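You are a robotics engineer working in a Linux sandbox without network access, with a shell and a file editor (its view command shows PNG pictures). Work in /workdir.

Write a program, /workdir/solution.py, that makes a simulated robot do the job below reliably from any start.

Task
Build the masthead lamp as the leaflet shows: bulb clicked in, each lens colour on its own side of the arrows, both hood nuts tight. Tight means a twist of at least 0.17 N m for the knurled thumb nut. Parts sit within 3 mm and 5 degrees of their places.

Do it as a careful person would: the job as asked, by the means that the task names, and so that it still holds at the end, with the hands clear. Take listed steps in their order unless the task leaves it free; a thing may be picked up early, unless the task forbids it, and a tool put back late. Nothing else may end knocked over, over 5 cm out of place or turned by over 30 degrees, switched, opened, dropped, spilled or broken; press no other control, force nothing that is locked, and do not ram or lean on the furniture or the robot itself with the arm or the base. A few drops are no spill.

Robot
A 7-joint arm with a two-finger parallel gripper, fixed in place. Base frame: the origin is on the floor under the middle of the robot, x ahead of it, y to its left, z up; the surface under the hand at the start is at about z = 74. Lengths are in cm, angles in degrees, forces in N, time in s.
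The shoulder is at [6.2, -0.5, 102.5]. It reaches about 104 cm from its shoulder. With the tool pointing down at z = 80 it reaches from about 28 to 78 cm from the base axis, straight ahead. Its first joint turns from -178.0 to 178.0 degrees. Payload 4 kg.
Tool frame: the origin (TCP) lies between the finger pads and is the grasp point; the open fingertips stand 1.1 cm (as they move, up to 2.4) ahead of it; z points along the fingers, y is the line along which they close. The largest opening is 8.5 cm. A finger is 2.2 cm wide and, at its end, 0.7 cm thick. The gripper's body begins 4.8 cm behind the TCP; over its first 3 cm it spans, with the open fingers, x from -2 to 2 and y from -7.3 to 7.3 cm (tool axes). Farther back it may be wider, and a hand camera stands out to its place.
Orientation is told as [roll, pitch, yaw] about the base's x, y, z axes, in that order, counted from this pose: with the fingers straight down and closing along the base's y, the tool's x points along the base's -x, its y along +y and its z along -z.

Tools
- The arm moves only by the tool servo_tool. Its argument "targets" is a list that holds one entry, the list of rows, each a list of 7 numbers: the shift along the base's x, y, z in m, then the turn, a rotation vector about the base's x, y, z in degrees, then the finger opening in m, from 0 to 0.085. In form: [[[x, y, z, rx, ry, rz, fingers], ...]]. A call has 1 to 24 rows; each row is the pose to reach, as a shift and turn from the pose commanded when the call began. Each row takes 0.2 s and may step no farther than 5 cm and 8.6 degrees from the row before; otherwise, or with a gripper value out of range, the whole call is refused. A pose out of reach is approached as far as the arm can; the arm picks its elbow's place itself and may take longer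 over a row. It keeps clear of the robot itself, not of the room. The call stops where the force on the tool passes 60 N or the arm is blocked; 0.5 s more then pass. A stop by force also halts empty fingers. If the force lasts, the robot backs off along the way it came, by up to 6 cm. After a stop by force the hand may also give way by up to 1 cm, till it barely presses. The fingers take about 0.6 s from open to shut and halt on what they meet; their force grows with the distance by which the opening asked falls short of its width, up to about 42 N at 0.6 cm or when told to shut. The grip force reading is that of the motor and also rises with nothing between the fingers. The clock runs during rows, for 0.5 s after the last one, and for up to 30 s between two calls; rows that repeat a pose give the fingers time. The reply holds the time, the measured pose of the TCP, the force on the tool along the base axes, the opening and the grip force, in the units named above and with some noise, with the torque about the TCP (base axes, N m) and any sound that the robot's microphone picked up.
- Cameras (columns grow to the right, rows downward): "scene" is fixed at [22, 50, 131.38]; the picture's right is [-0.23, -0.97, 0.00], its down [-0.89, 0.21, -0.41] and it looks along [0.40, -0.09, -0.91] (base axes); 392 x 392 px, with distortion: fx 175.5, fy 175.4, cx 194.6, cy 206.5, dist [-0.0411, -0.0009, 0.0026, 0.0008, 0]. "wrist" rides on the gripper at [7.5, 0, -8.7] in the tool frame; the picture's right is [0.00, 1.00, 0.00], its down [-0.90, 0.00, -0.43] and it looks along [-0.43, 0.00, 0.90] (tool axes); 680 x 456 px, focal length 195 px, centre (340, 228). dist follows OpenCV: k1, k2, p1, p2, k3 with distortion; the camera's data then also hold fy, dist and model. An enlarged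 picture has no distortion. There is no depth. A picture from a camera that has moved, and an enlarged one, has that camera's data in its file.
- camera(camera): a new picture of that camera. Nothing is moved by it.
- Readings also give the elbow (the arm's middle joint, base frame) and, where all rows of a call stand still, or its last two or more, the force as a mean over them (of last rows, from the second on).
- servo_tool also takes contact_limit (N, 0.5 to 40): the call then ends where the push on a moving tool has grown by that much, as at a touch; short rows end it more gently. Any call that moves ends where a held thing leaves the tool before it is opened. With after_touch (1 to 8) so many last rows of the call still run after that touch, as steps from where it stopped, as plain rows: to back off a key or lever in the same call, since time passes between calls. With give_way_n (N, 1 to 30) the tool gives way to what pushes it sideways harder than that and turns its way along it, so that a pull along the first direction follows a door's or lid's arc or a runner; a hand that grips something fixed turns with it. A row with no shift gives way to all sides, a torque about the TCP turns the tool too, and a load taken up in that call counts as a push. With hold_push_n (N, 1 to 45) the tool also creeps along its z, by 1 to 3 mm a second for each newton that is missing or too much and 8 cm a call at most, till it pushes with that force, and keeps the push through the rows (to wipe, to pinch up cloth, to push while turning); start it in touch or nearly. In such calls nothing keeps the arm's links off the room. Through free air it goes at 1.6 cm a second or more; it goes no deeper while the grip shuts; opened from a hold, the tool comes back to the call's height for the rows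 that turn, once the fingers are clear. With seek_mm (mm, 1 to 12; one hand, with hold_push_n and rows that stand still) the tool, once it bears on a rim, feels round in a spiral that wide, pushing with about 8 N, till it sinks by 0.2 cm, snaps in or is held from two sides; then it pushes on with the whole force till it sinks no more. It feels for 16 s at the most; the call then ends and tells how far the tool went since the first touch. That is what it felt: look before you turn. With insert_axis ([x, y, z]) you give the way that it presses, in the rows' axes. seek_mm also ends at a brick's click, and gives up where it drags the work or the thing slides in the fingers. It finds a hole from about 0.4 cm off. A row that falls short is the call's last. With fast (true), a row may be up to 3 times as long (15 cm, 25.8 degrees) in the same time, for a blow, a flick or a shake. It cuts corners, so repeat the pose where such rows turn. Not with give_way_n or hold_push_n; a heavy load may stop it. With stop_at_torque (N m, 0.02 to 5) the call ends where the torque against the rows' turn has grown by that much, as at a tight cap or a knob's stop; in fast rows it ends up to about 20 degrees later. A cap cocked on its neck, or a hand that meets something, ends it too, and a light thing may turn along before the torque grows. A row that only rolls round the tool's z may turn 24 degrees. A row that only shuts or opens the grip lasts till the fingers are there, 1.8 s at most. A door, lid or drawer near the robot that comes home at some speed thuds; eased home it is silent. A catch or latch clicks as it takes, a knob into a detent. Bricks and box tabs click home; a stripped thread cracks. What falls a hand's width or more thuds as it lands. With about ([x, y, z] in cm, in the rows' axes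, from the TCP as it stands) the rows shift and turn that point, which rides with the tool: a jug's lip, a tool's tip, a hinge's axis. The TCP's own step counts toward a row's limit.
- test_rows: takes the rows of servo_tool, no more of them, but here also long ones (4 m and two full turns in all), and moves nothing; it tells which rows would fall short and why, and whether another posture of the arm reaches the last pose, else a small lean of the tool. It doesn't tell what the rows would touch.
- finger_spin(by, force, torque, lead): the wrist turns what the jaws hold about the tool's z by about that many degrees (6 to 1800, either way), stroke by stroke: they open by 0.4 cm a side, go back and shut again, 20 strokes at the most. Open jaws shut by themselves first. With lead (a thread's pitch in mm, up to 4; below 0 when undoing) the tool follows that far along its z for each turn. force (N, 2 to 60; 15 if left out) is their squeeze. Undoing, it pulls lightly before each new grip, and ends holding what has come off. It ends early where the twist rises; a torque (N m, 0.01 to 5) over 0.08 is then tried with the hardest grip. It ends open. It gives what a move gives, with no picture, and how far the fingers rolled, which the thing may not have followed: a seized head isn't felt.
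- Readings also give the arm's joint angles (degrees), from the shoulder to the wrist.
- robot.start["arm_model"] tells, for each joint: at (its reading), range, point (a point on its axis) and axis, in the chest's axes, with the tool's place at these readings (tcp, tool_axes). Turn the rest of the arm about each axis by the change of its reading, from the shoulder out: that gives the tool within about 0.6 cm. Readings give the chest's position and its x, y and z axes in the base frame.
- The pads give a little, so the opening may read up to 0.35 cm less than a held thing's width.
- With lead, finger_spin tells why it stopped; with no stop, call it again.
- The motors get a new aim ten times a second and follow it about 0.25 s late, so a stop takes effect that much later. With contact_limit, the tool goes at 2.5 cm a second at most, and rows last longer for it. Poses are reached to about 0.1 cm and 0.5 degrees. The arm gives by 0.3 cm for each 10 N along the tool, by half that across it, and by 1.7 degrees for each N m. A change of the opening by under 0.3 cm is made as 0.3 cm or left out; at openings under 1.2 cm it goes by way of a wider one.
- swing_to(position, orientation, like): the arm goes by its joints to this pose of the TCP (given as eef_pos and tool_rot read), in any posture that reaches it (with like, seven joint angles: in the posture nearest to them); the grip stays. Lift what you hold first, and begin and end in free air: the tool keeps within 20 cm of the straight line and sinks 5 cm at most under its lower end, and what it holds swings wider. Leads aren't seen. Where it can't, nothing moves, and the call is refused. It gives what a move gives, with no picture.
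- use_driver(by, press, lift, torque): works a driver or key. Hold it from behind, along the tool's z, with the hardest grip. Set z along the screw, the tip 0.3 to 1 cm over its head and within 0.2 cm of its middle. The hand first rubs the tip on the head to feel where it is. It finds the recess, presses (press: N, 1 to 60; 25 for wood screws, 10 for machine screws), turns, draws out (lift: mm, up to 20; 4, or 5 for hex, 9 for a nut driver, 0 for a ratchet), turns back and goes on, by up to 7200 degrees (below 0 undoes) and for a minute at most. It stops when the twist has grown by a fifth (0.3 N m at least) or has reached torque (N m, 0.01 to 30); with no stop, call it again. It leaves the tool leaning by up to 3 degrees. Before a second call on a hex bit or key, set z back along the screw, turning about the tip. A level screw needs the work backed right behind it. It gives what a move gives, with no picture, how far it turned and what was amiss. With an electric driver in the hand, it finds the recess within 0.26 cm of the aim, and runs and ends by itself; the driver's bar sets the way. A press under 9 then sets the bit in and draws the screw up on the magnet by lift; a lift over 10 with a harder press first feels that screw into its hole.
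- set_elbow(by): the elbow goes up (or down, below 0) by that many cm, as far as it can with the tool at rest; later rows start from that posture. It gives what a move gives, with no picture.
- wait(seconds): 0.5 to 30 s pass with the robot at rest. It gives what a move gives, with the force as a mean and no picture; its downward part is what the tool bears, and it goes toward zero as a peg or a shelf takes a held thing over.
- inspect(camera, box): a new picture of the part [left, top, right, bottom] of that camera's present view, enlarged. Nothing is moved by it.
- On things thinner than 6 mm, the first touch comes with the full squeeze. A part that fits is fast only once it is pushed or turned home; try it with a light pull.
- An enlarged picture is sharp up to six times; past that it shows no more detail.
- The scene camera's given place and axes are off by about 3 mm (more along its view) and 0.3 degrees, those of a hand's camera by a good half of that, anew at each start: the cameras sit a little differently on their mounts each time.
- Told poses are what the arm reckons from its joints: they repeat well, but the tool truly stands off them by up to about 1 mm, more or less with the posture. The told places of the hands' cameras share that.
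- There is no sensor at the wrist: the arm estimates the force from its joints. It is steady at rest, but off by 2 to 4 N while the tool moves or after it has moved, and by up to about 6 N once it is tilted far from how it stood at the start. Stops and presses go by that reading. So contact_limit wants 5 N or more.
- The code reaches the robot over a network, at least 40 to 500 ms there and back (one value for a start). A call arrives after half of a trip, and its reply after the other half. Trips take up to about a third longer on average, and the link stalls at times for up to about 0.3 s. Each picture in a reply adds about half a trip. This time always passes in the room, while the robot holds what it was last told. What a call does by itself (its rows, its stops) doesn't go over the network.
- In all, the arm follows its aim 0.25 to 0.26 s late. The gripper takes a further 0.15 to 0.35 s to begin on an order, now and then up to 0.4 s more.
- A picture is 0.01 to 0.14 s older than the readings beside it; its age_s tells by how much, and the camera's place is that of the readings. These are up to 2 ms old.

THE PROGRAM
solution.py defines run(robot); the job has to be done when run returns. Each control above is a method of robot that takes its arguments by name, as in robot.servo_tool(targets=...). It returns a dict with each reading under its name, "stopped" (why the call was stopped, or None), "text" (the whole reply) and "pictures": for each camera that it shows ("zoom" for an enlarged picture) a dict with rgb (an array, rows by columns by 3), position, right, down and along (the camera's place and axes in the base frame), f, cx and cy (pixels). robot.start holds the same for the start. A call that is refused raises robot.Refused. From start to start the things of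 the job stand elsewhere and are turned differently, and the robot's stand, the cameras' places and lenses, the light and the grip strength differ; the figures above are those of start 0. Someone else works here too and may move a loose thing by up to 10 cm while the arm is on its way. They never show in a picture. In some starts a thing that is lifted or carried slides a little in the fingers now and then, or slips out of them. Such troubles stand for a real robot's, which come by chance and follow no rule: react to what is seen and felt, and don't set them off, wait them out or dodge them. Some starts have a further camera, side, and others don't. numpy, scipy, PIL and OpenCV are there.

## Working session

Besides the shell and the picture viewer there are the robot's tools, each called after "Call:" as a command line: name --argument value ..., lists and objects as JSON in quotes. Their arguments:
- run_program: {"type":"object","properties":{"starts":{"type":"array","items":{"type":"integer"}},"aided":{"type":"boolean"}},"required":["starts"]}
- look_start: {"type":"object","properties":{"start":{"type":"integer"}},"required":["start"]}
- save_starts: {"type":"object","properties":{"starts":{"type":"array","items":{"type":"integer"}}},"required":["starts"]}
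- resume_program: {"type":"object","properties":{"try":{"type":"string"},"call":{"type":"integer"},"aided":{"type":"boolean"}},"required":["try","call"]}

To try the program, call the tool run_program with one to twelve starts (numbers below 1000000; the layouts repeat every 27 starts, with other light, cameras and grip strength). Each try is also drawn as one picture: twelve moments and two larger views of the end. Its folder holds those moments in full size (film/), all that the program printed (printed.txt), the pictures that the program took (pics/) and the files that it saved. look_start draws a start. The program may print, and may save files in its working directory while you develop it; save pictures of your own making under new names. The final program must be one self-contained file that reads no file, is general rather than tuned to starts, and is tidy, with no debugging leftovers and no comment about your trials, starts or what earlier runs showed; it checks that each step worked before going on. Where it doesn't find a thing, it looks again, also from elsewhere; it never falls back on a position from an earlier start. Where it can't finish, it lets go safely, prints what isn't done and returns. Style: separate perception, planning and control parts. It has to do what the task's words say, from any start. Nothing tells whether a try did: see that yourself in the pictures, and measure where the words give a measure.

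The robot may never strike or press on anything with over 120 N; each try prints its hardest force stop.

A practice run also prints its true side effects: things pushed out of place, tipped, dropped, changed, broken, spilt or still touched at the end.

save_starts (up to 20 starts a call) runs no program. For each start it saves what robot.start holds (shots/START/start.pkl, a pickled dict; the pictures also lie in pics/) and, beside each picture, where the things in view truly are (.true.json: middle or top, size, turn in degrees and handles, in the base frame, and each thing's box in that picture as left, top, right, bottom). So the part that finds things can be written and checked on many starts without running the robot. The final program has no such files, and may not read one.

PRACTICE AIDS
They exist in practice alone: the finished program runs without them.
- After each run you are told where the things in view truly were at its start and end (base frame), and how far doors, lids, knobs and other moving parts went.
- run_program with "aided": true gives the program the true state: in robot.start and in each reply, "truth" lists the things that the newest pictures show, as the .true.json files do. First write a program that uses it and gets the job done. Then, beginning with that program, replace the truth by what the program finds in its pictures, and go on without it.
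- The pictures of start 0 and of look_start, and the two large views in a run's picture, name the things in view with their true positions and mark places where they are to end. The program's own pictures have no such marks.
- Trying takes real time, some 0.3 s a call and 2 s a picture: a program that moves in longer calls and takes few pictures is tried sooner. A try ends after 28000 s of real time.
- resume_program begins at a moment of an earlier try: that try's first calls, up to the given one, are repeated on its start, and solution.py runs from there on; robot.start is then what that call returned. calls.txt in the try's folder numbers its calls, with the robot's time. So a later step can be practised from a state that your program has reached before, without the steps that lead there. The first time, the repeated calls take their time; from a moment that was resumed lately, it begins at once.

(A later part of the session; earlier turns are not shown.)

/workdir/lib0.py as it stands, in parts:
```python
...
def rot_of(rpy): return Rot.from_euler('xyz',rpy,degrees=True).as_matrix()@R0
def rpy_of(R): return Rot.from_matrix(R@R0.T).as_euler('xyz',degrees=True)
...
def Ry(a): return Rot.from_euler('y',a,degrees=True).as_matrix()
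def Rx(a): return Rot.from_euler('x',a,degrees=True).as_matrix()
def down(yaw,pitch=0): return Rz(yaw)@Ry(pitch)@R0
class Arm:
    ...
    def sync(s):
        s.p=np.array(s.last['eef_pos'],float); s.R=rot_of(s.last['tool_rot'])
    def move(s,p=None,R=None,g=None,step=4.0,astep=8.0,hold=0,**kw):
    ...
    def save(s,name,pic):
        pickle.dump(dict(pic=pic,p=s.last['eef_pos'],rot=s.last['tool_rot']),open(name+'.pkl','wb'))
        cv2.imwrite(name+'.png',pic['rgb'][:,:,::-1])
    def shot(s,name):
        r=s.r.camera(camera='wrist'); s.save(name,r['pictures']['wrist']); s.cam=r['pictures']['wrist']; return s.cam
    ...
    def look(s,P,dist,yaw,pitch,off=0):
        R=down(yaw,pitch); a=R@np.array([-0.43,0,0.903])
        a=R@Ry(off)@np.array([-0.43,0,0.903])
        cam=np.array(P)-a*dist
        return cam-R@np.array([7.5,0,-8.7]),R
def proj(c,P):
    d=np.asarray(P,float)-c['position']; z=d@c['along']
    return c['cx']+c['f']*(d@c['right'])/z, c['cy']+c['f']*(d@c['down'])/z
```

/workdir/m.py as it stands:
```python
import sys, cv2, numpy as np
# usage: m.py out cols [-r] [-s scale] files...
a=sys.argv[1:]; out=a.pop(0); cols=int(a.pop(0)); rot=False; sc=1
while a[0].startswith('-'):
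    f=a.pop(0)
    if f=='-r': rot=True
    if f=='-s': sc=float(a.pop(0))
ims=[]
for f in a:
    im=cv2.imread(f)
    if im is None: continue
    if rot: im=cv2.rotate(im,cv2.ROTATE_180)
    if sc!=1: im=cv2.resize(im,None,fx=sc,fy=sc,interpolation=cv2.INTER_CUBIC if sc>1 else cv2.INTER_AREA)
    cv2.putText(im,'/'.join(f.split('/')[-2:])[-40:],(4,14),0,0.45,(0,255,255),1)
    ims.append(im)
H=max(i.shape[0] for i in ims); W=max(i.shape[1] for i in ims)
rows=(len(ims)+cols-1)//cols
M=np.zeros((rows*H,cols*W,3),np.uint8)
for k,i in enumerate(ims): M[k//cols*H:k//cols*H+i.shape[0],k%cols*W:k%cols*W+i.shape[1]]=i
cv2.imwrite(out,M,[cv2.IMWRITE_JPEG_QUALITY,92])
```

View /workdir/v/a.jpg

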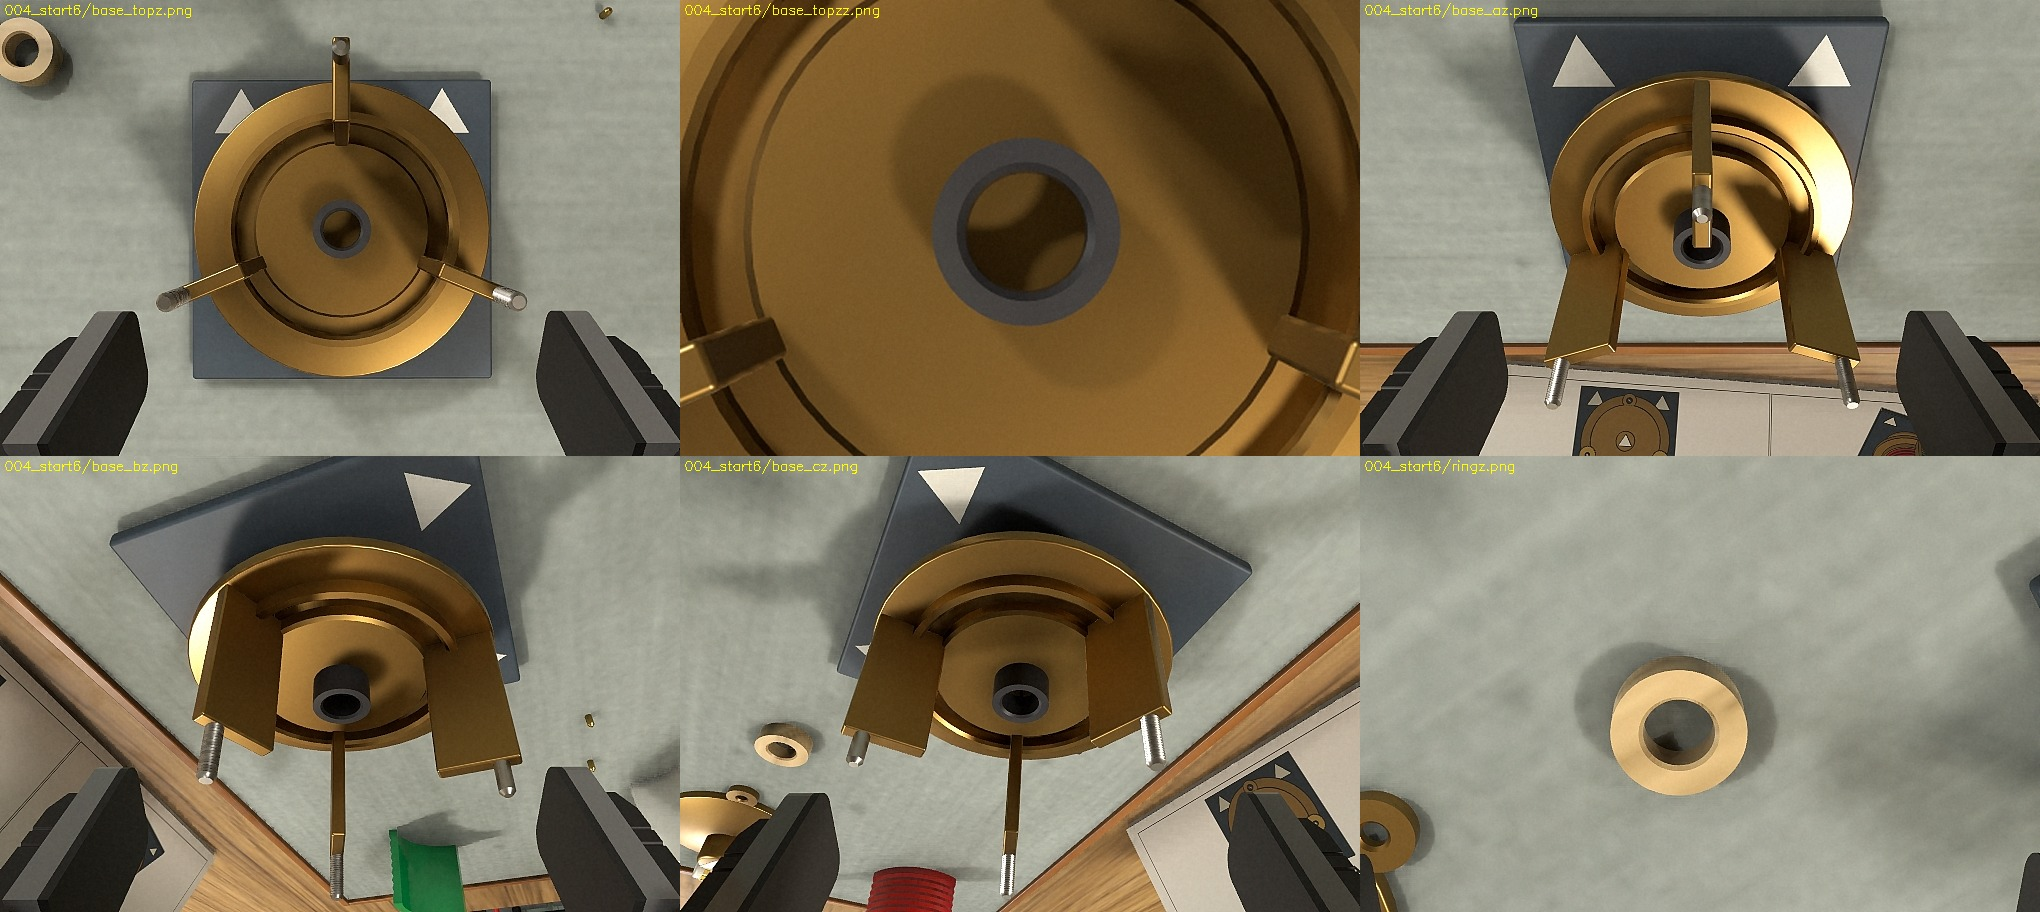

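View /workdir/v/b.jpg

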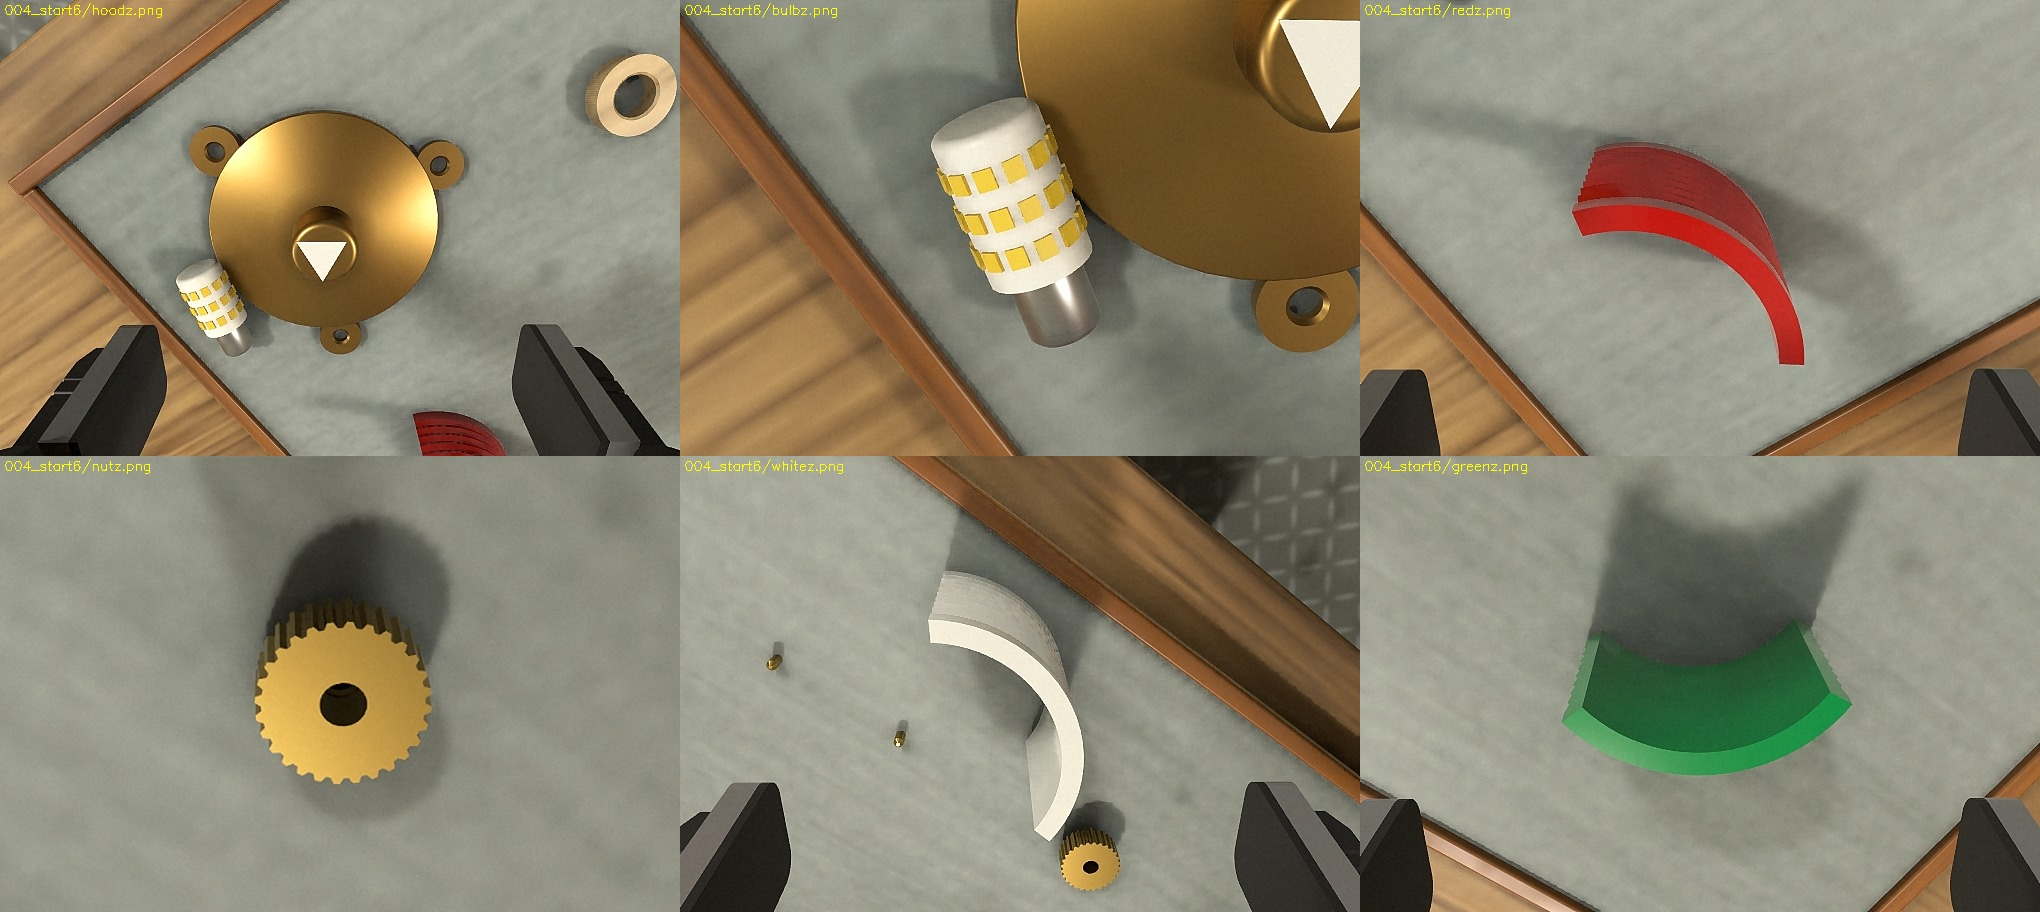

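```bash
cd /workdir && cat > kin.py <<'E'
class Kin:
    def __init__(s,start):
        m=start['arm_model']; s.q0=np.array(m['at']); s.pt=np.array(m['point']); s.ax=np.array(m['axis']); s.ax/=np.linalg.norm(s.ax,axis=1)[:,None]
        s.tcp=np.array(m['tcp']); s.R=np.array(m['tool_axes']).T; s.o=np.array(start['chest position']); s.rng=np.array(m['range'])
    def fk(s,q):
        R=np.eye(3); t=np.zeros(3); P=[];A=[]
        Rs=Rot.from_rotvec(s.ax*np.radians(q-s.q0)[:,None]).as_matrix()
        for i in range(7):
            P.append(R@s.pt[i]+t); A.append(R@s.ax[i])
            t=t+R@(s.pt[i]-Rs[i]@s.pt[i]); R=R@Rs[i]
        return R@s.tcp+t+s.o, R@s.R, np.array(P)+s.o, np.array(A)
    def ik(s,p,R,q=None):
        az=np.degrees(np.arctan2(p[1],p[0]-6))
        yaw=rpy_of(R)[2]
        if q is None: q=np.array([az,30,0,80,0,70,(yaw-az)%360-180.])
        q=np.array(q,float); free=[0,1,3,4,5,6]
        for it in range(60):
            pp,RR,P,A=s.fk(q)
            e=np.r_[p-pp,30*Rot.from_matrix(R@RR.T).as_rotvec()]
            if np.abs(e).max()<0.01: break
            J=np.vstack([np.cross(A,pp-P).T,30*A.T])[:,free]
            dq=np.degrees(np.linalg.solve(J.T@J+0.5*np.eye(6),J.T@e)); q[free]+=dq*min(1,20/np.abs(dq).max())
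        q[6]=(q[6]+180)%360-180
        return q,np.abs(e).max()
E
cat lib0.py kin.py > solution.py; cat >> solution.py <<'E'
def run(robot):
    a=Arm(robot); k=Kin(robot.start)
    def pr(n,r): print(n,r['t'],r['eef_pos'],r['tool_rot'],r['joint angles'],r['elbow'],r['stopped'])
    pr('start',robot.start)
    q=np.array(robot.start['joint angles'])
    p=np.array([42,0,112.]); 
    yaw=-40 if q[6]>0 else 40
    pr('up',a.move(p,down(yaw)))
    qq,e=k.ik(p,down(yaw)); print(qq.round(1),e)
    try:
        a.last=robot.swing_to(position=p.tolist(),orientation=[0,0,yaw],like=qq.tolist()); pr('swing',a.last); print(a.last['text'])
    except robot.Refused as ex: print('refused',ex)
    a.sync()
    s=np.sign(yaw)
    for y in (100,180,260,340,350):
        pr('yaw',a.move(p,down(s*y)))
    pr('yaw',a.move(p,down(s*270)))
    pr('yaw',a.move(p,down(s*180)))
    for P in ([50,0,95],[70,0,95],[76,0,95],[78,0,95],[50,-30,95],[40,0,95],[31,0,95],[30,30,95],[10,60,100],[50,0,100]):
        pr('pos',a.move(P,down(180))); print('   ik',k.ik(np.array(P),down(180))[0].round(1))
    for t in (Rx(45),Ry(45),Rx(-45),Ry(-45),np.eye(3)):
        pr('tilt',a.move(None,t@down(180))); print('   ik',k.ik(a.p,a.R)[0].round(1))
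    for P in ([30,0,-22.5],[-22.5,0,-22.5],[-20,0,-22.5],[-20.5,0,-18],[25,0,-18],[27,0,-18],[29,0,-18]):
        r=robot.test_rows(targets=[[[P[0]/100,P[1]/100,P[2]/100,0,0,0,0.085]]]); print(P,r)
E
```

```text
(no output)
```

Call:
run_program --starts '[6,16]'

```text
start 6: the program ran to its end; ended at 57 s after 31 calls; force stops 0; side effects: none; picture: runs/005_start6/film.png
truly, at the start (base frame, cm): red sector lens middle [52.5, -35.1, 78.2], turned 110.0 degrees; green sector lens middle [51.5, 22.6, 78.2], turned 40.0 degrees; white sector lens middle [32.0, 15.8, 78.2], turned 152.0 degrees; lamp hood middle [37.4, -34.0, 76.8], turned 177.0 degrees; masthead bulb middle [37.8, -41.1, 76.3], turned 78.0 degrees; knurled thumb nut middle [29.5, -0.7, 75.9], turned 73.0 degrees; knurled thumb nut middle [37.4, 23.5, 75.9], turned 54.0 degrees; masthead lamp base middle [48.5, -5.0, 81.1], turned -90.0 degrees; lamp work board middle [45.5, -5.0, 75.1], turned -90.0 degrees; masthead lamp leaflet middle [77.3, -1.2, 87.3], turned -97.0 degrees
truly, at the end (base frame, cm): red sector lens middle [52.5, -35.1, 78.2], turned 110.0 degrees; green sector lens middle [51.5, 22.6, 78.2], turned 40.0 degrees; white sector lens middle [32.0, 15.8, 78.2], turned 152.0 degrees; lamp hood middle [37.4, -34.0, 76.8], turned 177.0 degrees; knurled thumb nut middle [29.5, -0.7, 75.9], turned 73.0 degrees; knurled thumb nut middle [37.4, 23.5, 75.9], turned 54.0 degrees; masthead lamp leaflet middle [77.3, -1.2, 87.3], turned -97.0 degrees; masthead lamp base middle [48.5, -5.0, 81.1], turned -90.0 degrees; lamp work board middle [45.5, -5.0, 75.1], turned -90.0 degrees
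.72, 96.14] [-38.5, 44.5, 179.7] [-67.0, 56.0, -42.7, 73.5, -25.5, 59.9, 69.3] [18.92, -32.1, 126.41] None
   ik [-0.2 20.2  0.  90.3  0.  69.5  0.2]
[30, 0, -22.5] {'stopped': None, 'text': 'would fall short: row 1 (row 1: joint 4 at its end (1 is at the shoulder); short by 11.8 cm and 0.0 degrees; no clear posture reaches the last pose from here)', 'would fall short': 'row 1 (row 1: joint 4 at its end (1 is at the shoulder); short by 11.8 cm and 0.0 degrees; no clear posture reaches the last pose from here)', 'pictures': {}}
[-22.5, 0, -22.5] {'stopped': None, 'text': 'every row is in reach', 'every row is in reach': '', 'pictures': {}}
[-20, 0, -22.5] {'stopped': None, 'text': 'every row is in reach', 'every row is in reach': '', 'pictures': {}}
[-20.5, 0, -18] {'stopped': None, 'text': 'every row is in reach', 'every row is in reach': '', 'pictures': {}}
[25, 0, -18] {'stopped': None, 'text': 'would fall short: row 1 (row 1: joint 4 at its end (1 is at the shoulder); short by 5.3 cm and 0.0 degrees; no clear posture reaches the last pose from here; it does with the tool turned by [-6.0, -17.0, -24.0] degrees about the base axes)', 'would fall short': 'row 1 (row 1: joint 4 at its end (1 is at the shoulder); short by 5.3 cm and 0.0 degrees; no clear posture reaches the last pose from here; it does with the tool turned by [-6.0, -17.0, -24.0] degrees about the base axes)', 'pictures': {}}
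[27, 0, -18] {'stopped': None, 'text': 'would fall short: row 1 (row 1: joint 4 at its end (1 is at the shoulder); short by 7.6 cm and 0.0 degrees; no clear posture reaches the last pose from here; it does with the tool turned by [-6.0, -17.0, -24.0] degrees about the base axes)', 'would fall short': 'row 1 (row 1: joint 4 at its end (1 is at the shoulder); short by 7.6 cm and 0.0 degrees; no clear posture reaches the last pose from here; it does with the tool turned by [-6.0, -17.0, -24.0] degrees about the base axes)', 'pictures': {}}
[29, 0, -18] {'stopped': None, 'text': 'would fall short: row 1 (row 1: joint 4 at its end (1 is at the shoulder); short by 9.7 cm and 0.0 degrees; no clear posture reaches the last pose from here; it does with the tool turned by [-6.0, -17.0, -24.0] degrees about the base axes)', 'would fall short': 'row 1 (row 1: joint 4 at its end (1 is at the shoulder); short by 9.7 cm and 0.0 degrees; no clear posture reaches the last pose from here; it does with the tool turned by [-6.0, -17.0, -24.0] degrees about the base axes)', 'pictures': {}}

start 16: the program ran to its end; ended at 63 s after 31 calls; force stops 0; side effects: none; picture: runs/005_start16/film.png
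truly, at the start (base frame, cm): red sector lens middle [31.9, -16.1, 78.2], turned 127.0 degrees; green sector lens middle [37.0, 32.8, 78.2], turned -151.0 degrees; white sector lens middle [45.6, 17.8, 78.2], turned 104.0 degrees; lamp hood middle [36.1, -31.8, 76.8], turned 119.0 degrees; masthead bulb middle [37.2, 7.0, 76.2], turned 39.0 degrees; knurled thumb nut middle [45.3, 37.3, 75.9], turned 12.0 degrees; knurled thumb nut middle [36.3, 0.6, 75.9], turned -158.0 degrees; masthead lamp base middle [48.5, 0.0, 81.1], turned -90.0 degrees; lamp work board middle [45.5, 0.0, 75.1], turned -90.0 degrees; masthead lamp leaflet middle [74.8, -8.1, 87.3], turned -94.0 degrees
truly, at the end (base frame, cm): red sector lens middle [31.9, -16.1, 78.2], turned 127.0 degrees; green sector lens middle [37.0, 32.8, 78.2], turned -151.0 degrees; white sector lens middle [45.6, 17.8, 78.2], turned 104.0 degrees; lamp hood middle [36.1, -31.8, 76.8], turned 119.0 degrees; masthead bulb middle [37.2, 7.0, 76.2], turned 39.0 degrees; knurled thumb nut middle [45.3, 37.3, 75.9], turned 12.0 degrees; knurled thumb nut middle [36.3, 0.6, 75.9], turned -158.0 degrees; masthead lamp base middle [48.5, 0.0, 81.1], turned -90.0 degrees; lamp work board middle [45.5, 0.0, 75.1], turned -90.0 degrees; masthead lamp leaflet middle [75.1, -8.1, 87.3], turned -94.0 degrees
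, 76.7, -39.1] [22.1, 7.91, 140.51] None
   ik [ 26.3  32.    0.   89.2  39.6  84.4 -39.6]
tilt 56.4 [47.92, -0.04, 99.94] [-2.5, 49.3, -177.7] [-20.5, -1.1, -12.7, 142.1, 47.1, -14.0, -39.8] [4.91, -0.19, 144.52] None
   ik [ -0.3   0.5   0.  135.7  10.9  -1.2 -10.7]
tilt 62.0 [47.83, -0.03, 99.9] [-4.0, 4.5, -178.6] [128.8, -23.8, 117.0, 100.1, 19.6, 64.6, -15.1] [17.5, -11.92, 141.2] None
   ik [-0.2 20.2  0.  90.2 -0.  69.5  0.2]
[30, 0, -22.5] {'stopped': None, 'text': 'every row is in reach', 'every row is in reach': '', 'pictures': {}}
[-22.5, 0, -22.5] {'stopped': None, 'text': 'would fall short: row 1 (row 1: joint 4 at its end (1 is at the shoulder); short by 7.6 cm and 0.0 degrees; no clear posture reaches the last pose from here; it does with the tool turned by [-11.0, 10.0, 0.0] degrees about the base axes)', 'would fall short': 'row 1 (row 1: joint 4 at its end (1 is at the shoulder); short by 7.6 cm and 0.0 degrees; no clear posture reaches the last pose from here; it does with the tool turned by [-11.0, 10.0, 0.0] degrees about the base axes)', 'pictures': {}}
[-20, 0, -22.5] {'stopped': None, 'text': 'would fall short: row 1 (row 1: joint 4 at its end (1 is at the shoulder); short by 5.1 cm and 0.0 degrees; no clear posture reaches the last pose from here; it does with the tool turned by [-11.0, 10.0, 0.0] degrees about the base axes)', 'would fall short': 'row 1 (row 1: joint 4 at its end (1 is at the shoulder); short by 5.1 cm and 0.0 degrees; no clear posture reaches the last pose from here; it does with the tool turned by [-11.0, 10.0, 0.0] degrees about the base axes)', 'pictures': {}}
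[-20.5, 0, -18] {'stopped': None, 'text': 'would fall short: row 1 (row 1: joint 4 at its end (1 is at the shoulder); short by 3.3 cm and 0.0 degrees; no clear posture reaches the last pose from here; it does with the tool turned by [15.0, 0.0, 1.0] degrees about the base axes)', 'would fall short': 'row 1 (row 1: joint 4 at its end (1 is at the shoulder); short by 3.3 cm and 0.0 degrees; no clear posture reaches the last pose from here; it does with the tool turned by [15.0, 0.0, 1.0] degrees about the base axes)', 'pictures': {}}
[25, 0, -18] {'stopped': None, 'text': 'every row is in reach', 'every row is in reach': '', 'pictures': {}}
[27, 0, -18] {'stopped': None, 'text': 'every row is in reach', 'every row is in reach': '', 'pictures': {}}
[29, 0, -18] {'stopped': None, 'text': 'every row is in reach', 'every row is in reach': '', 'pictures': {}}
```

```bash
cd /workdir && cut -c1-170 runs/005_start6/printed.txt | head -52;  cut -c1-170 runs/005_start16/printed.txt | head -24
```

```text
start 0.0 [46.83, -13.97, 102.65] [-0.1, -0.1, 0.0] [14.8, 21.7, 48.5, 89.8, -16.6, 75.9, -144.2] [21.7, 3.39, 141.4] None
up 1.8 [41.99, 0.01, 112.05] [0.0, -0.2, 40.1] [32.4, 6.2, 37.6, 87.3, -3.9, 87.6, -134.8] [10.49, 2.11, 144.3] None
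[  -0.2    6.3    0.    86.2    0.    87.5 -139.8] 0.0025462656917056847
swing 4.2 [41.99, -0.02, 112.0] [0.1, 0.3, 39.9] [4.9, 6.3, 5.8, 86.2, -0.5, 87.8, -139.3] [10.7, -0.08, 144.29] None
t: 4.2
eef_pos: [41.99, -0.02, 112.0]
tool_rot: [0.1, 0.3, 39.9]
ft_force: [-0.8, 0.3, -1.4]
wrist_torque: [-0.17, -0.15, -0.05]
grip_width: 8.53
grip_force: 0.2
joint angles: [4.9, 6.3, 5.8, 86.2, -0.5, 87.8, -139.3]
elbow: [10.7, -0.08, 144.29]
chest position: [-0.0, 0.01, 102.49]
chest axes: [[1.0, 0.0, 0.0], [0.0, 1.0, 0.0], [0.0, 0.0, 1.0]]
yaw 6.4 [42.04, -0.01, 111.97] [0.0, -0.4, 100.1] [1.1, 6.3, 1.8, 86.2, -0.5, 87.6, -79.1] [10.68, -0.38, 144.29] None
yaw 9.0 [42.04, -0.02, 111.98] [-0.1, -0.3, -179.8] [-8.1, 6.8, -9.0, 85.7, 1.0, 87.8, -0.7] [10.81, -1.19, 144.28] None
yaw 11.8 [42.01, 0.05, 111.98] [0.1, -0.4, -99.8] [-12.8, 6.9, -15.1, 85.9, 2.2, 87.5, 78.0] [10.59, -1.61, 144.3] None
yaw 14.8 [42.0, 0.02, 112.0] [0.1, -0.2, -19.7] [-18.5, 7.1, -21.3, 85.8, 2.6, 87.3, 157.6] [10.5, -2.09, 144.29] None
yaw 15.8 [41.99, 0.02, 112.01] [0.0, -0.2, -9.8] [-19.2, 7.1, -22.1, 85.8, 2.7, 87.3, 167.3] [10.49, -2.21, 144.29] None
yaw 18.6 [42.02, 0.03, 111.95] [-0.2, -0.1, -89.9] [-12.9, 7.0, -14.8, 85.7, 1.8, 87.6, 88.2] [10.71, -1.71, 144.28] None
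yaw 21.6 [41.99, 0.03, 111.98] [0.0, -0.4, -179.9] [-6.3, 6.8, -7.0, 85.7, 0.8, 87.9, -0.7] [10.81, -1.09, 144.3] None
pos 23.1 [50.05, 0.07, 94.95] [0.0, -0.6, -179.7] [-6.5, 24.0, -9.0, 95.0, 4.1, 61.9, -3.4] [22.9, -2.51, 141.0] None
   ik [-0.2 23.1  0.  95.9  0.  61.   0.2]
pos 24.9 [69.94, -0.0, 94.98] [-0.1, -0.5, -179.7] [-2.3, 51.7, -6.4, 43.5, 4.9, 85.5, -1.8] [38.9, -1.9, 128.6] None
   ik [-0.1 51.   0.  44.5  0.  84.5  0.1]
pos 29.1 [75.75, 0.02, 94.93] [-0.1, 0.1, 180.0] [1.2, 70.1, 58.5, 2.2, -58.0, 108.7, 0.7] [45.81, -0.01, 116.29] None
   ik [-1.000e-01  6.960e+01  0.000e+00  4.300e+00  0.000e+00  1.059e+02
  1.000e-01]
pos 29.9 [75.74, 0.06, 94.89] [-0.1, 0.1, -179.8] [1.2, 70.1, 58.4, 2.1, -57.9, 108.7, 0.9] [45.81, -0.01, 116.29] None
   ik [-0.1 64.7  0.  16.7  0.  97.9  0.1]
pos 33.3 [47.78, -29.94, 94.98] [-0.2, 0.3, -179.8] [-1.2, 44.4, 66.2, 82.2, -41.0, 79.5, 68.8] [35.89, -1.6, 132.12] None
   ik [-34.5  34.6   0.   76.3   0.   69.1  34.4]
pos 35.4 [37.74, 0.06, 94.96] [0.1, 0.3, -179.9] [65.6, 29.3, 92.6, 119.0, -32.4, 66.0, 41.9] [15.79, 18.8, 138.9] None
   ik [ -0.3  11.1   0.  113.5   0.   55.4   0.2]
pos 36.6 [28.73, 0.03, 94.88] [-0.1, 0.3, -179.8] [88.2, 26.6, 118.0, 131.6, -26.5, 63.9, 45.0] [8.09, 19.28, 139.8] None
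   ik [ -0.4  -0.5   0.  126.8   0.   53.7   0.3]
pos 39.6 [27.84, 29.94, 94.93] [-0.1, 0.1, -179.8] [107.6, 56.2, 106.7, 110.2, -52.9, 91.8, 8.5] [-3.41, 34.09, 125.38] None
   ik [ 51.1  16.4   0.  106.1   0.   57.5 -51.1]
pos 41.4 [22.96, 37.23, 96.18] [0.1, 0.2, -179.8] [108.4, 74.2, 122.8, 101.9, -65.2, 116.8, 4.4] [-5.4, 39.0, 113.41] None
   ik [ 86.1  43.1   0.   51.    0.   85.9 -86.1]
pos 45.8 [62.99, -22.75, 96.08] [-0.2, -0.2, -179.8] [2.5, 59.2, 75.4, 53.8, -56.9, 97.6, 49.6] [42.52, 0.6, 123.51] None
   ik [-0.2 20.2  0.  90.3  0.  69.5  0.2]
tilt 48.5 [63.0, -22.79, 96.2] [-39.0, 0.2, 179.9] [-36.6, 70.3, 1.2, 13.1, -35.9, 117.5, 26.2] [37.51, -24.1, 116.6] None
   ik [-26.6  32.    0.   89.3 -39.4  84.4  39.9]
tilt 50.4 [62.89, -22.74, 96.16] [-38.3, -0.4, 179.9] [-37.7, 70.7, -13.0, 12.8, -22.2, 116.7, 24.1] [37.1, -24.71, 116.49] None
   ik [-1.000e-01  5.570e+01  0.000e+00  4.230e+01  1.000e-01  1.271e+02
  2.000e-01]
tilt 52.7 [62.9, -22.68, 96.18] [16.1, 29.7, -145.1] [-45.1, 30.9, -21.0, 93.9, -15.3, 29.6, 71.6] [20.68, -15.59, 138.71] None
   ik [ 26.3  31.9   0.   89.3  39.6  84.3 -39.6]
tilt 55.0 [62.93, -22.76, 96.19] [-61.3, 89.8, 157.0] [-84.5, 84.8, -68.6, 86.3, -30.8, 43.2, 121.0] [9.0, -41.82, 106.91] None
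   ik [ -0.3   0.5   0.  135.7  10.1  -1.2  -9.9]
start 0.0 [45.95, -0.61, 106.75] [-0.1, 0.1, -0.2] [127.2, -46.2, 77.0, 89.8, 45.4, 99.6, 133.7] [24.91, -23.2, 132.1] None
up 1.6 [41.94, 0.04, 112.01] [0.1, 0.0, -40.1] [118.1, -32.6, 78.5, 87.9, 32.2, 97.9, 103.2] [17.31, -19.0, 138.3] None
[ -0.2   6.3   0.   86.2  -0.   87.5 140.2] 0.0025486952737452384
swing 7.6 [42.01, -0.03, 112.02] [0.0, -0.2, -40.1] [-0.1, 6.2, 0.1, 86.3, 0.1, 87.4, 140.1] [10.49, -0.51, 144.29] None
t: 7.6
eef_pos: [42.01, -0.03, 112.02]
tool_rot: [0.0, -0.2, -40.1]
ft_force: [0.3, 0.5, -0.1]
wrist_torque: [-0.01, 0.04, 0.09]
grip_width: 8.51
grip_force: 0.0
joint angles: [-0.1, 6.2, 0.1, 86.3, 0.1, 87.4, 140.1]
elbow: [10.49, -0.51, 144.29]
chest position: [-0.01, 0.01, 102.48]
chest axes: [[1.0, 0.0, 0.0], [0.0, 1.0, 0.0], [0.0, 0.0, 1.0]]
yaw 9.8 [42.04, 0.04, 112.01] [0.1, 0.0, -100.1] [3.3, 6.2, 3.9, 86.3, -0.4, 87.5, 80.5] [10.58, -0.29, 144.3] None
yaw 12.6 [41.99, 0.03, 112.01] [-0.1, 0.1, -180.0] [7.5, 5.9, 8.8, 86.6, -1.0, 87.4, 1.3] [10.5, -0.0, 144.3] None
yaw 15.4 [42.0, 0.0, 112.02] [-0.2, 0.3, 100.0] [11.9, 5.9, 13.6, 86.7, -1.2, 87.3, -78.3] [10.49, 0.41, 144.29] None
yaw 18.2 [42.03, 0.04, 111.99] [-0.1, 0.3, 19.8] [16.5, 6.2, 18.9, 86.5, -1.8, 87.8, -157.8] [10.72, 0.8, 144.29] None
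yaw 19.2 [42.03, 0.01, 112.0] [-0.2, 0.3, 10.1] [17.0, 6.3, 19.6, 86.5, -1.9, 87.9, -167.3] [10.79, 0.89, 144.3] None
yaw 22.1 [42.03, 0.04, 111.98] [0.2, 0.2, 90.2] [11.5, 6.2, 13.3, 86.4, -1.2, 87.8, -88.1] [10.7, 0.38, 144.3] None
yaw 25.1 [42.01, 0.05, 111.97] [0.1, 0.3, -179.8] [5.7, 5.9, 6.6, 86.7, -0.6, 87.2, 1.0] [10.38, -0.09, 144.32] None
pos 26.6 [50.03, 0.05, 94.93] [0.1, 0.1, 180.0] [6.1, 23.0, 8.7, 96.3, -3.8, 60.9, 3.6] [22.5, 1.2, 141.21] None
   ik [-0.2 23.1  0.  95.9 -0.  61.   0.2]
```

```bash
cd /workdir && cat lib0.py kin.py > solution.py; cat >> solution.py <<'E'
def run(robot):
    a=Arm(robot); k=Kin(robot.start)
    def go(p,R):
        q,e=k.ik(np.array(p,float),R)
        if e>0.1 or abs(q[6])>172 or q[3]>143 or abs(q[5])>115 or abs(q[4])>170: print('skip',q.round(0),e); return False
        try: a.last=robot.swing_to(position=[float(v) for v in p],orientation=[float(v) for v in rpy_of(R)],like=q.tolist())
        except robot.Refused as ex: print('refused',ex); return False
        a.p=np.array(p,float); a.R=R; a.last=robot.wait(seconds=0.5)
        return True
    def zoom(name,P,rad):
        R=rot_of(a.last['tool_rot']); p=np.array(a.last['eef_pos'])
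        c=dict(position=p+R@[7.5,0,-8.7],right=R[:,1],down=R@[-0.9027,0,-0.4302],along=R@[-0.4302,0,0.9027],f=195.1,cx=340,cy=228)
        u,v=proj(c,P); h=max(38,195*rad/np.linalg.norm(c['position']-P))
        r=robot.inspect(camera='wrist',box=[int(u-h),int(v-h),int(u+h),int(v+h)]); a.save(name,r['pictures']['zoom'])
    p=np.array([42,0,112.]); a.move(p,down(-40)); go(p,down(-40))
    B=np.array([53.5,10,80])
    for i,(yaw,pitch,d) in enumerate([(330,0,26),(270,0,26),(180,0,26),(90,0,26),(40,0,26),(90,25.5,24),(270,25.5,24),(300,-30,24),(60,-30,24),(90,-40,24),(270,-40,24)]):
        p,R=a.look(B,d,yaw,pitch)
        if go(p+[0,0,8],R) and go(p,R): zoom('base%d'%i,B+[0,0,1],10); a.move(p+[0,0,8])
    for nm,P,rad,d in (('hood',[42.9,-19.3,76.5],7,21),('bulb',[53,-7.5,76.2],3,19),('red',[57.5,-20.1,78.2],5,21),('nut',[38.7,30.1,75.9],2,17),('white',[37.6,42.4,78.2],5.5,21),('ring',[44,-5,75.8],3,19)):
        P=np.array(P); az=np.degrees(np.arctan2(P[1],P[0]-6))
        for i,(yaw,pitch,dd) in enumerate([(60,0,0),(180,0,0),(300,0,0),(270,-35,6),(90,-35,6)]):
            p,R=a.look(P,d+dd,az+yaw,pitch)
            hi=np.array([p[0],p[1],98])
            if go(hi,R) and go(p,R): zoom(nm+str(i),P,rad); a.move(hi)
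    go([40,30,98],down(180)); go([40,30,90],down(180))
    for g in (8.5,6,4,2.5,1.3,0):
        a.move(g=g,hold=3); print(g,a.last['grip_width'],a.last['grip_force'])
        r=robot.inspect(camera='wrist',box=[230,230,450,376]); a.save('fing%g'%g,r['pictures']['zoom']); a.shot('fingf%g'%g)
    for yaw in (90,180):
        go([40,30,105],down(yaw+30))
        for g in (2.4,8.5):
            a.move(g=g,hold=3); a.zoom('sc%d_%g'%(yaw,g),[40,30,113],65,'scene')
E
```

```text
(no output)
```

Call:
run_program --starts '[25]'

```text
start 25: the program ran to its end; ended at 482 s after 287 calls; force stops 0; side effects: none; picture: runs/006_start25/film.png
truly, at the start (base frame, cm): red sector lens middle [57.5, -20.1, 78.2], turned 110.0 degrees; green sector lens middle [49.0, 44.5, 78.2], turned 103.0 degrees; white sector lens middle [37.6, 42.4, 78.2], turned -176.0 degrees; lamp hood middle [42.9, -19.3, 76.8], turned 160.0 degrees; masthead bulb middle [53.0, -7.5, 76.2], turned -159.0 degrees; knurled thumb nut middle [36.6, 1.8, 75.9], turned -18.0 degrees; knurled thumb nut middle [38.7, 30.1, 75.9], turned 82.0 degrees; masthead lamp base middle [53.5, 10.0, 81.1], turned -90.0 degrees; lamp work board middle [50.5, 10.0, 75.1], turned -90.0 degrees
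truly, at the end (base frame, cm): red sector lens middle [57.5, -20.1, 78.2], turned 110.0 degrees; green sector lens middle [49.0, 44.5, 78.2], turned 103.0 degrees; white sector lens middle [37.6, 42.4, 78.2], turned -176.0 degrees; lamp hood middle [42.9, -19.3, 76.8], turned 160.0 degrees; masthead bulb middle [53.0, -7.5, 76.2], turned -159.0 degrees; knurled thumb nut middle [36.6, 1.8, 75.9], turned -18.0 degrees; knurled thumb nut middle [38.7, 30.1, 75.9], turned 82.0 degrees; masthead lamp base middle [53.5, 10.0, 81.1], turned -90.0 degrees; lamp work board middle [50.5, 10.0, 75.1], turned -90.0 degrees
8.5 8.53 0.1
6 6.0 0.1
4 4.0 0.1
2.5 2.52 0.0
1.3 1.33 0.0
0 0.0 30.0
```

```bash
cd /workdir; R=runs/006_start25; python3 m.py v/a.jpg 3 $R/base{0,5,7,8,9,10}.png; python3 m.py v/b.jpg 3 $R/{hood3,hood4,bulb3,red3,red4,white4,nut3,ring3,bulb1}.png
```

```text
(no output)
```

View /workdir/v/a.jpg

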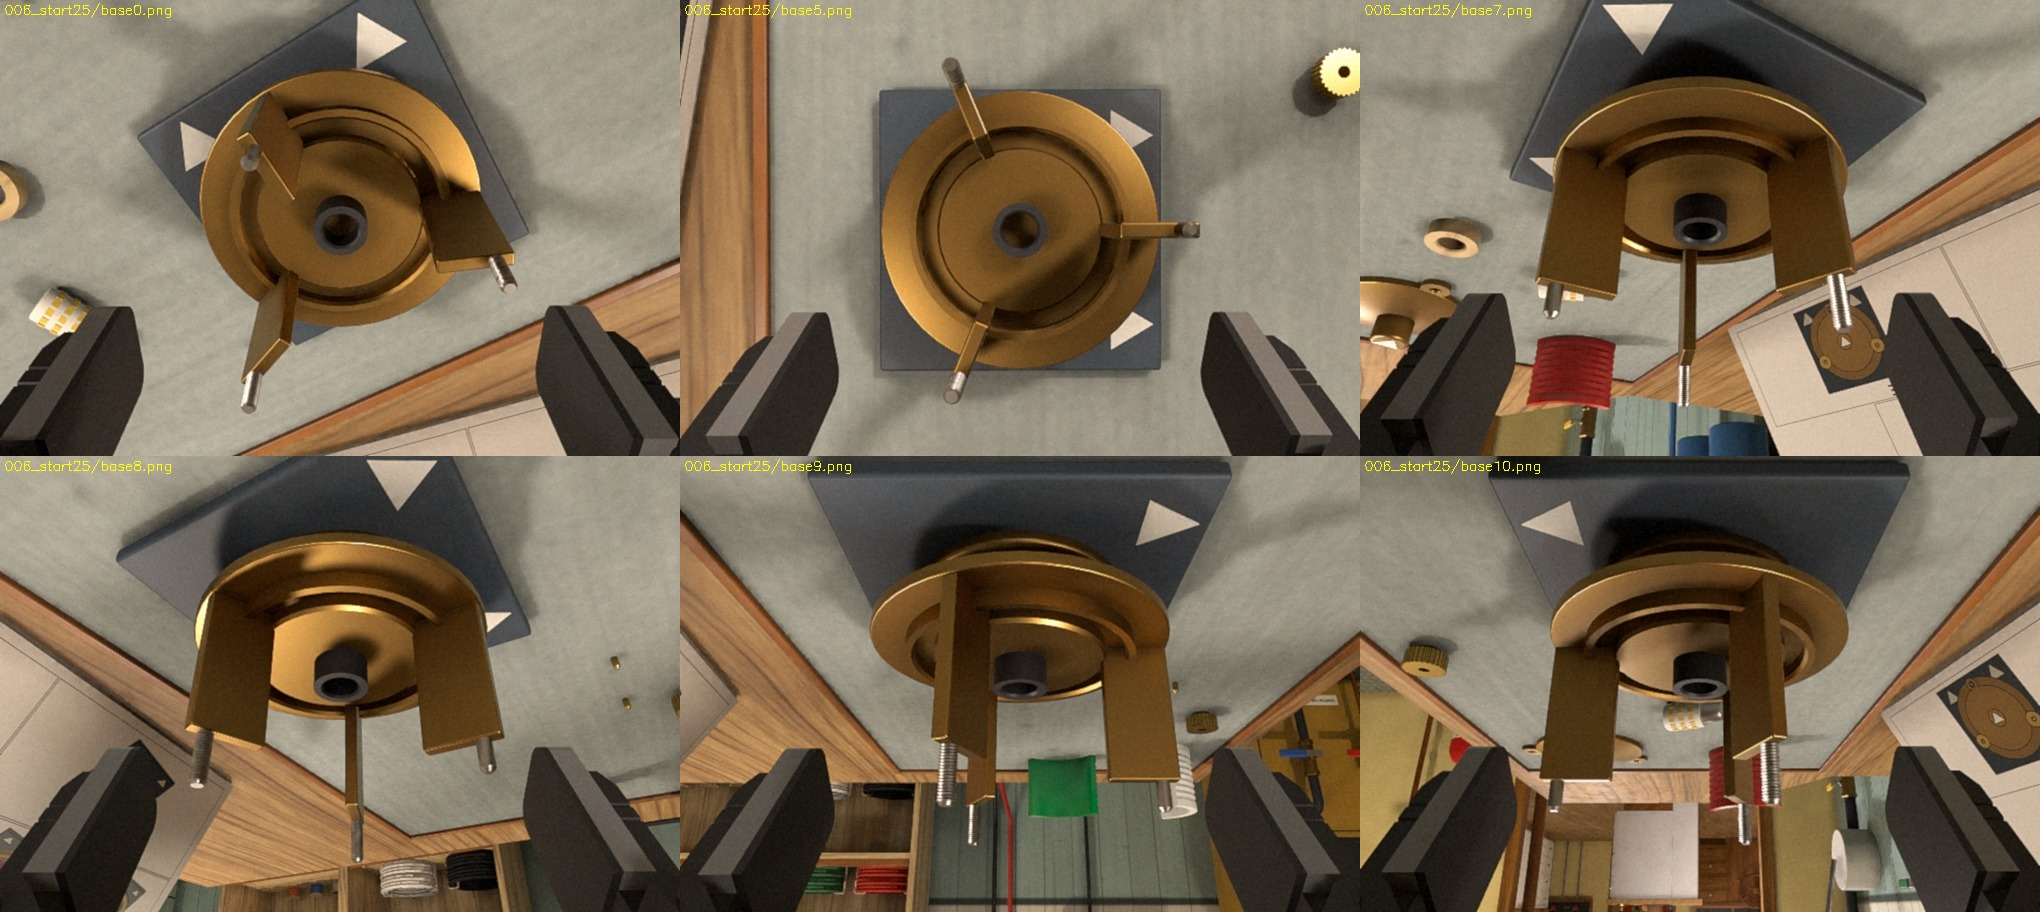

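View /workdir/v/b.jpg

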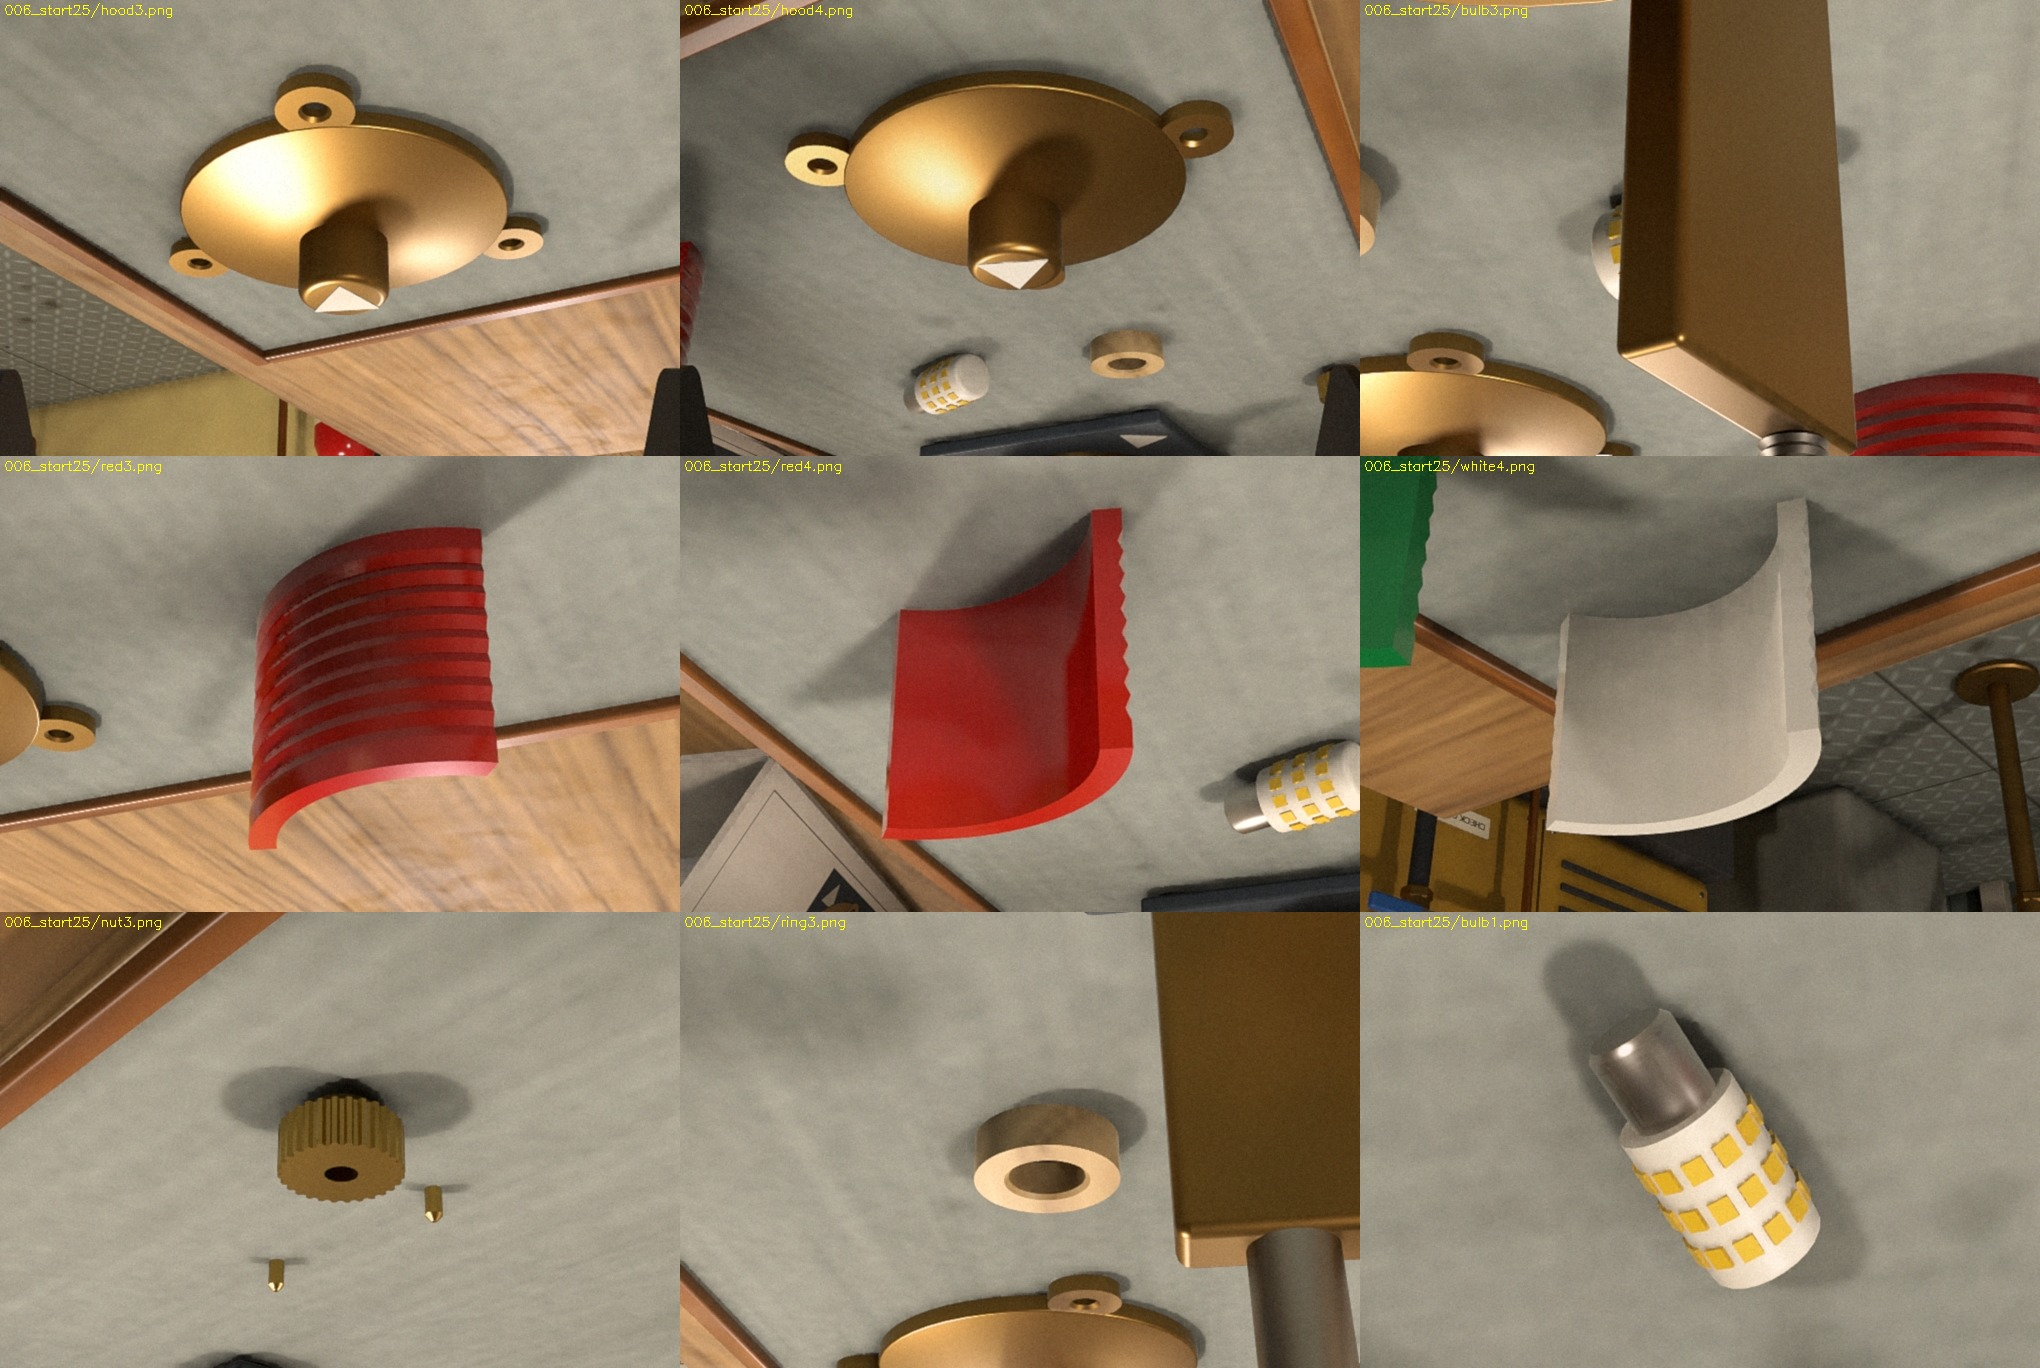

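```bash
cd /workdir && R=runs/006_start25; python3 m.py v/a.jpg 3 $R/fing{8.5,4,2.5,1.3,0}.png $R/fingf2.5.png $R/sc90_2.4.png $R/sc180_2.4.png $R/sc90_8.5.png
```

```text
(no output)
```

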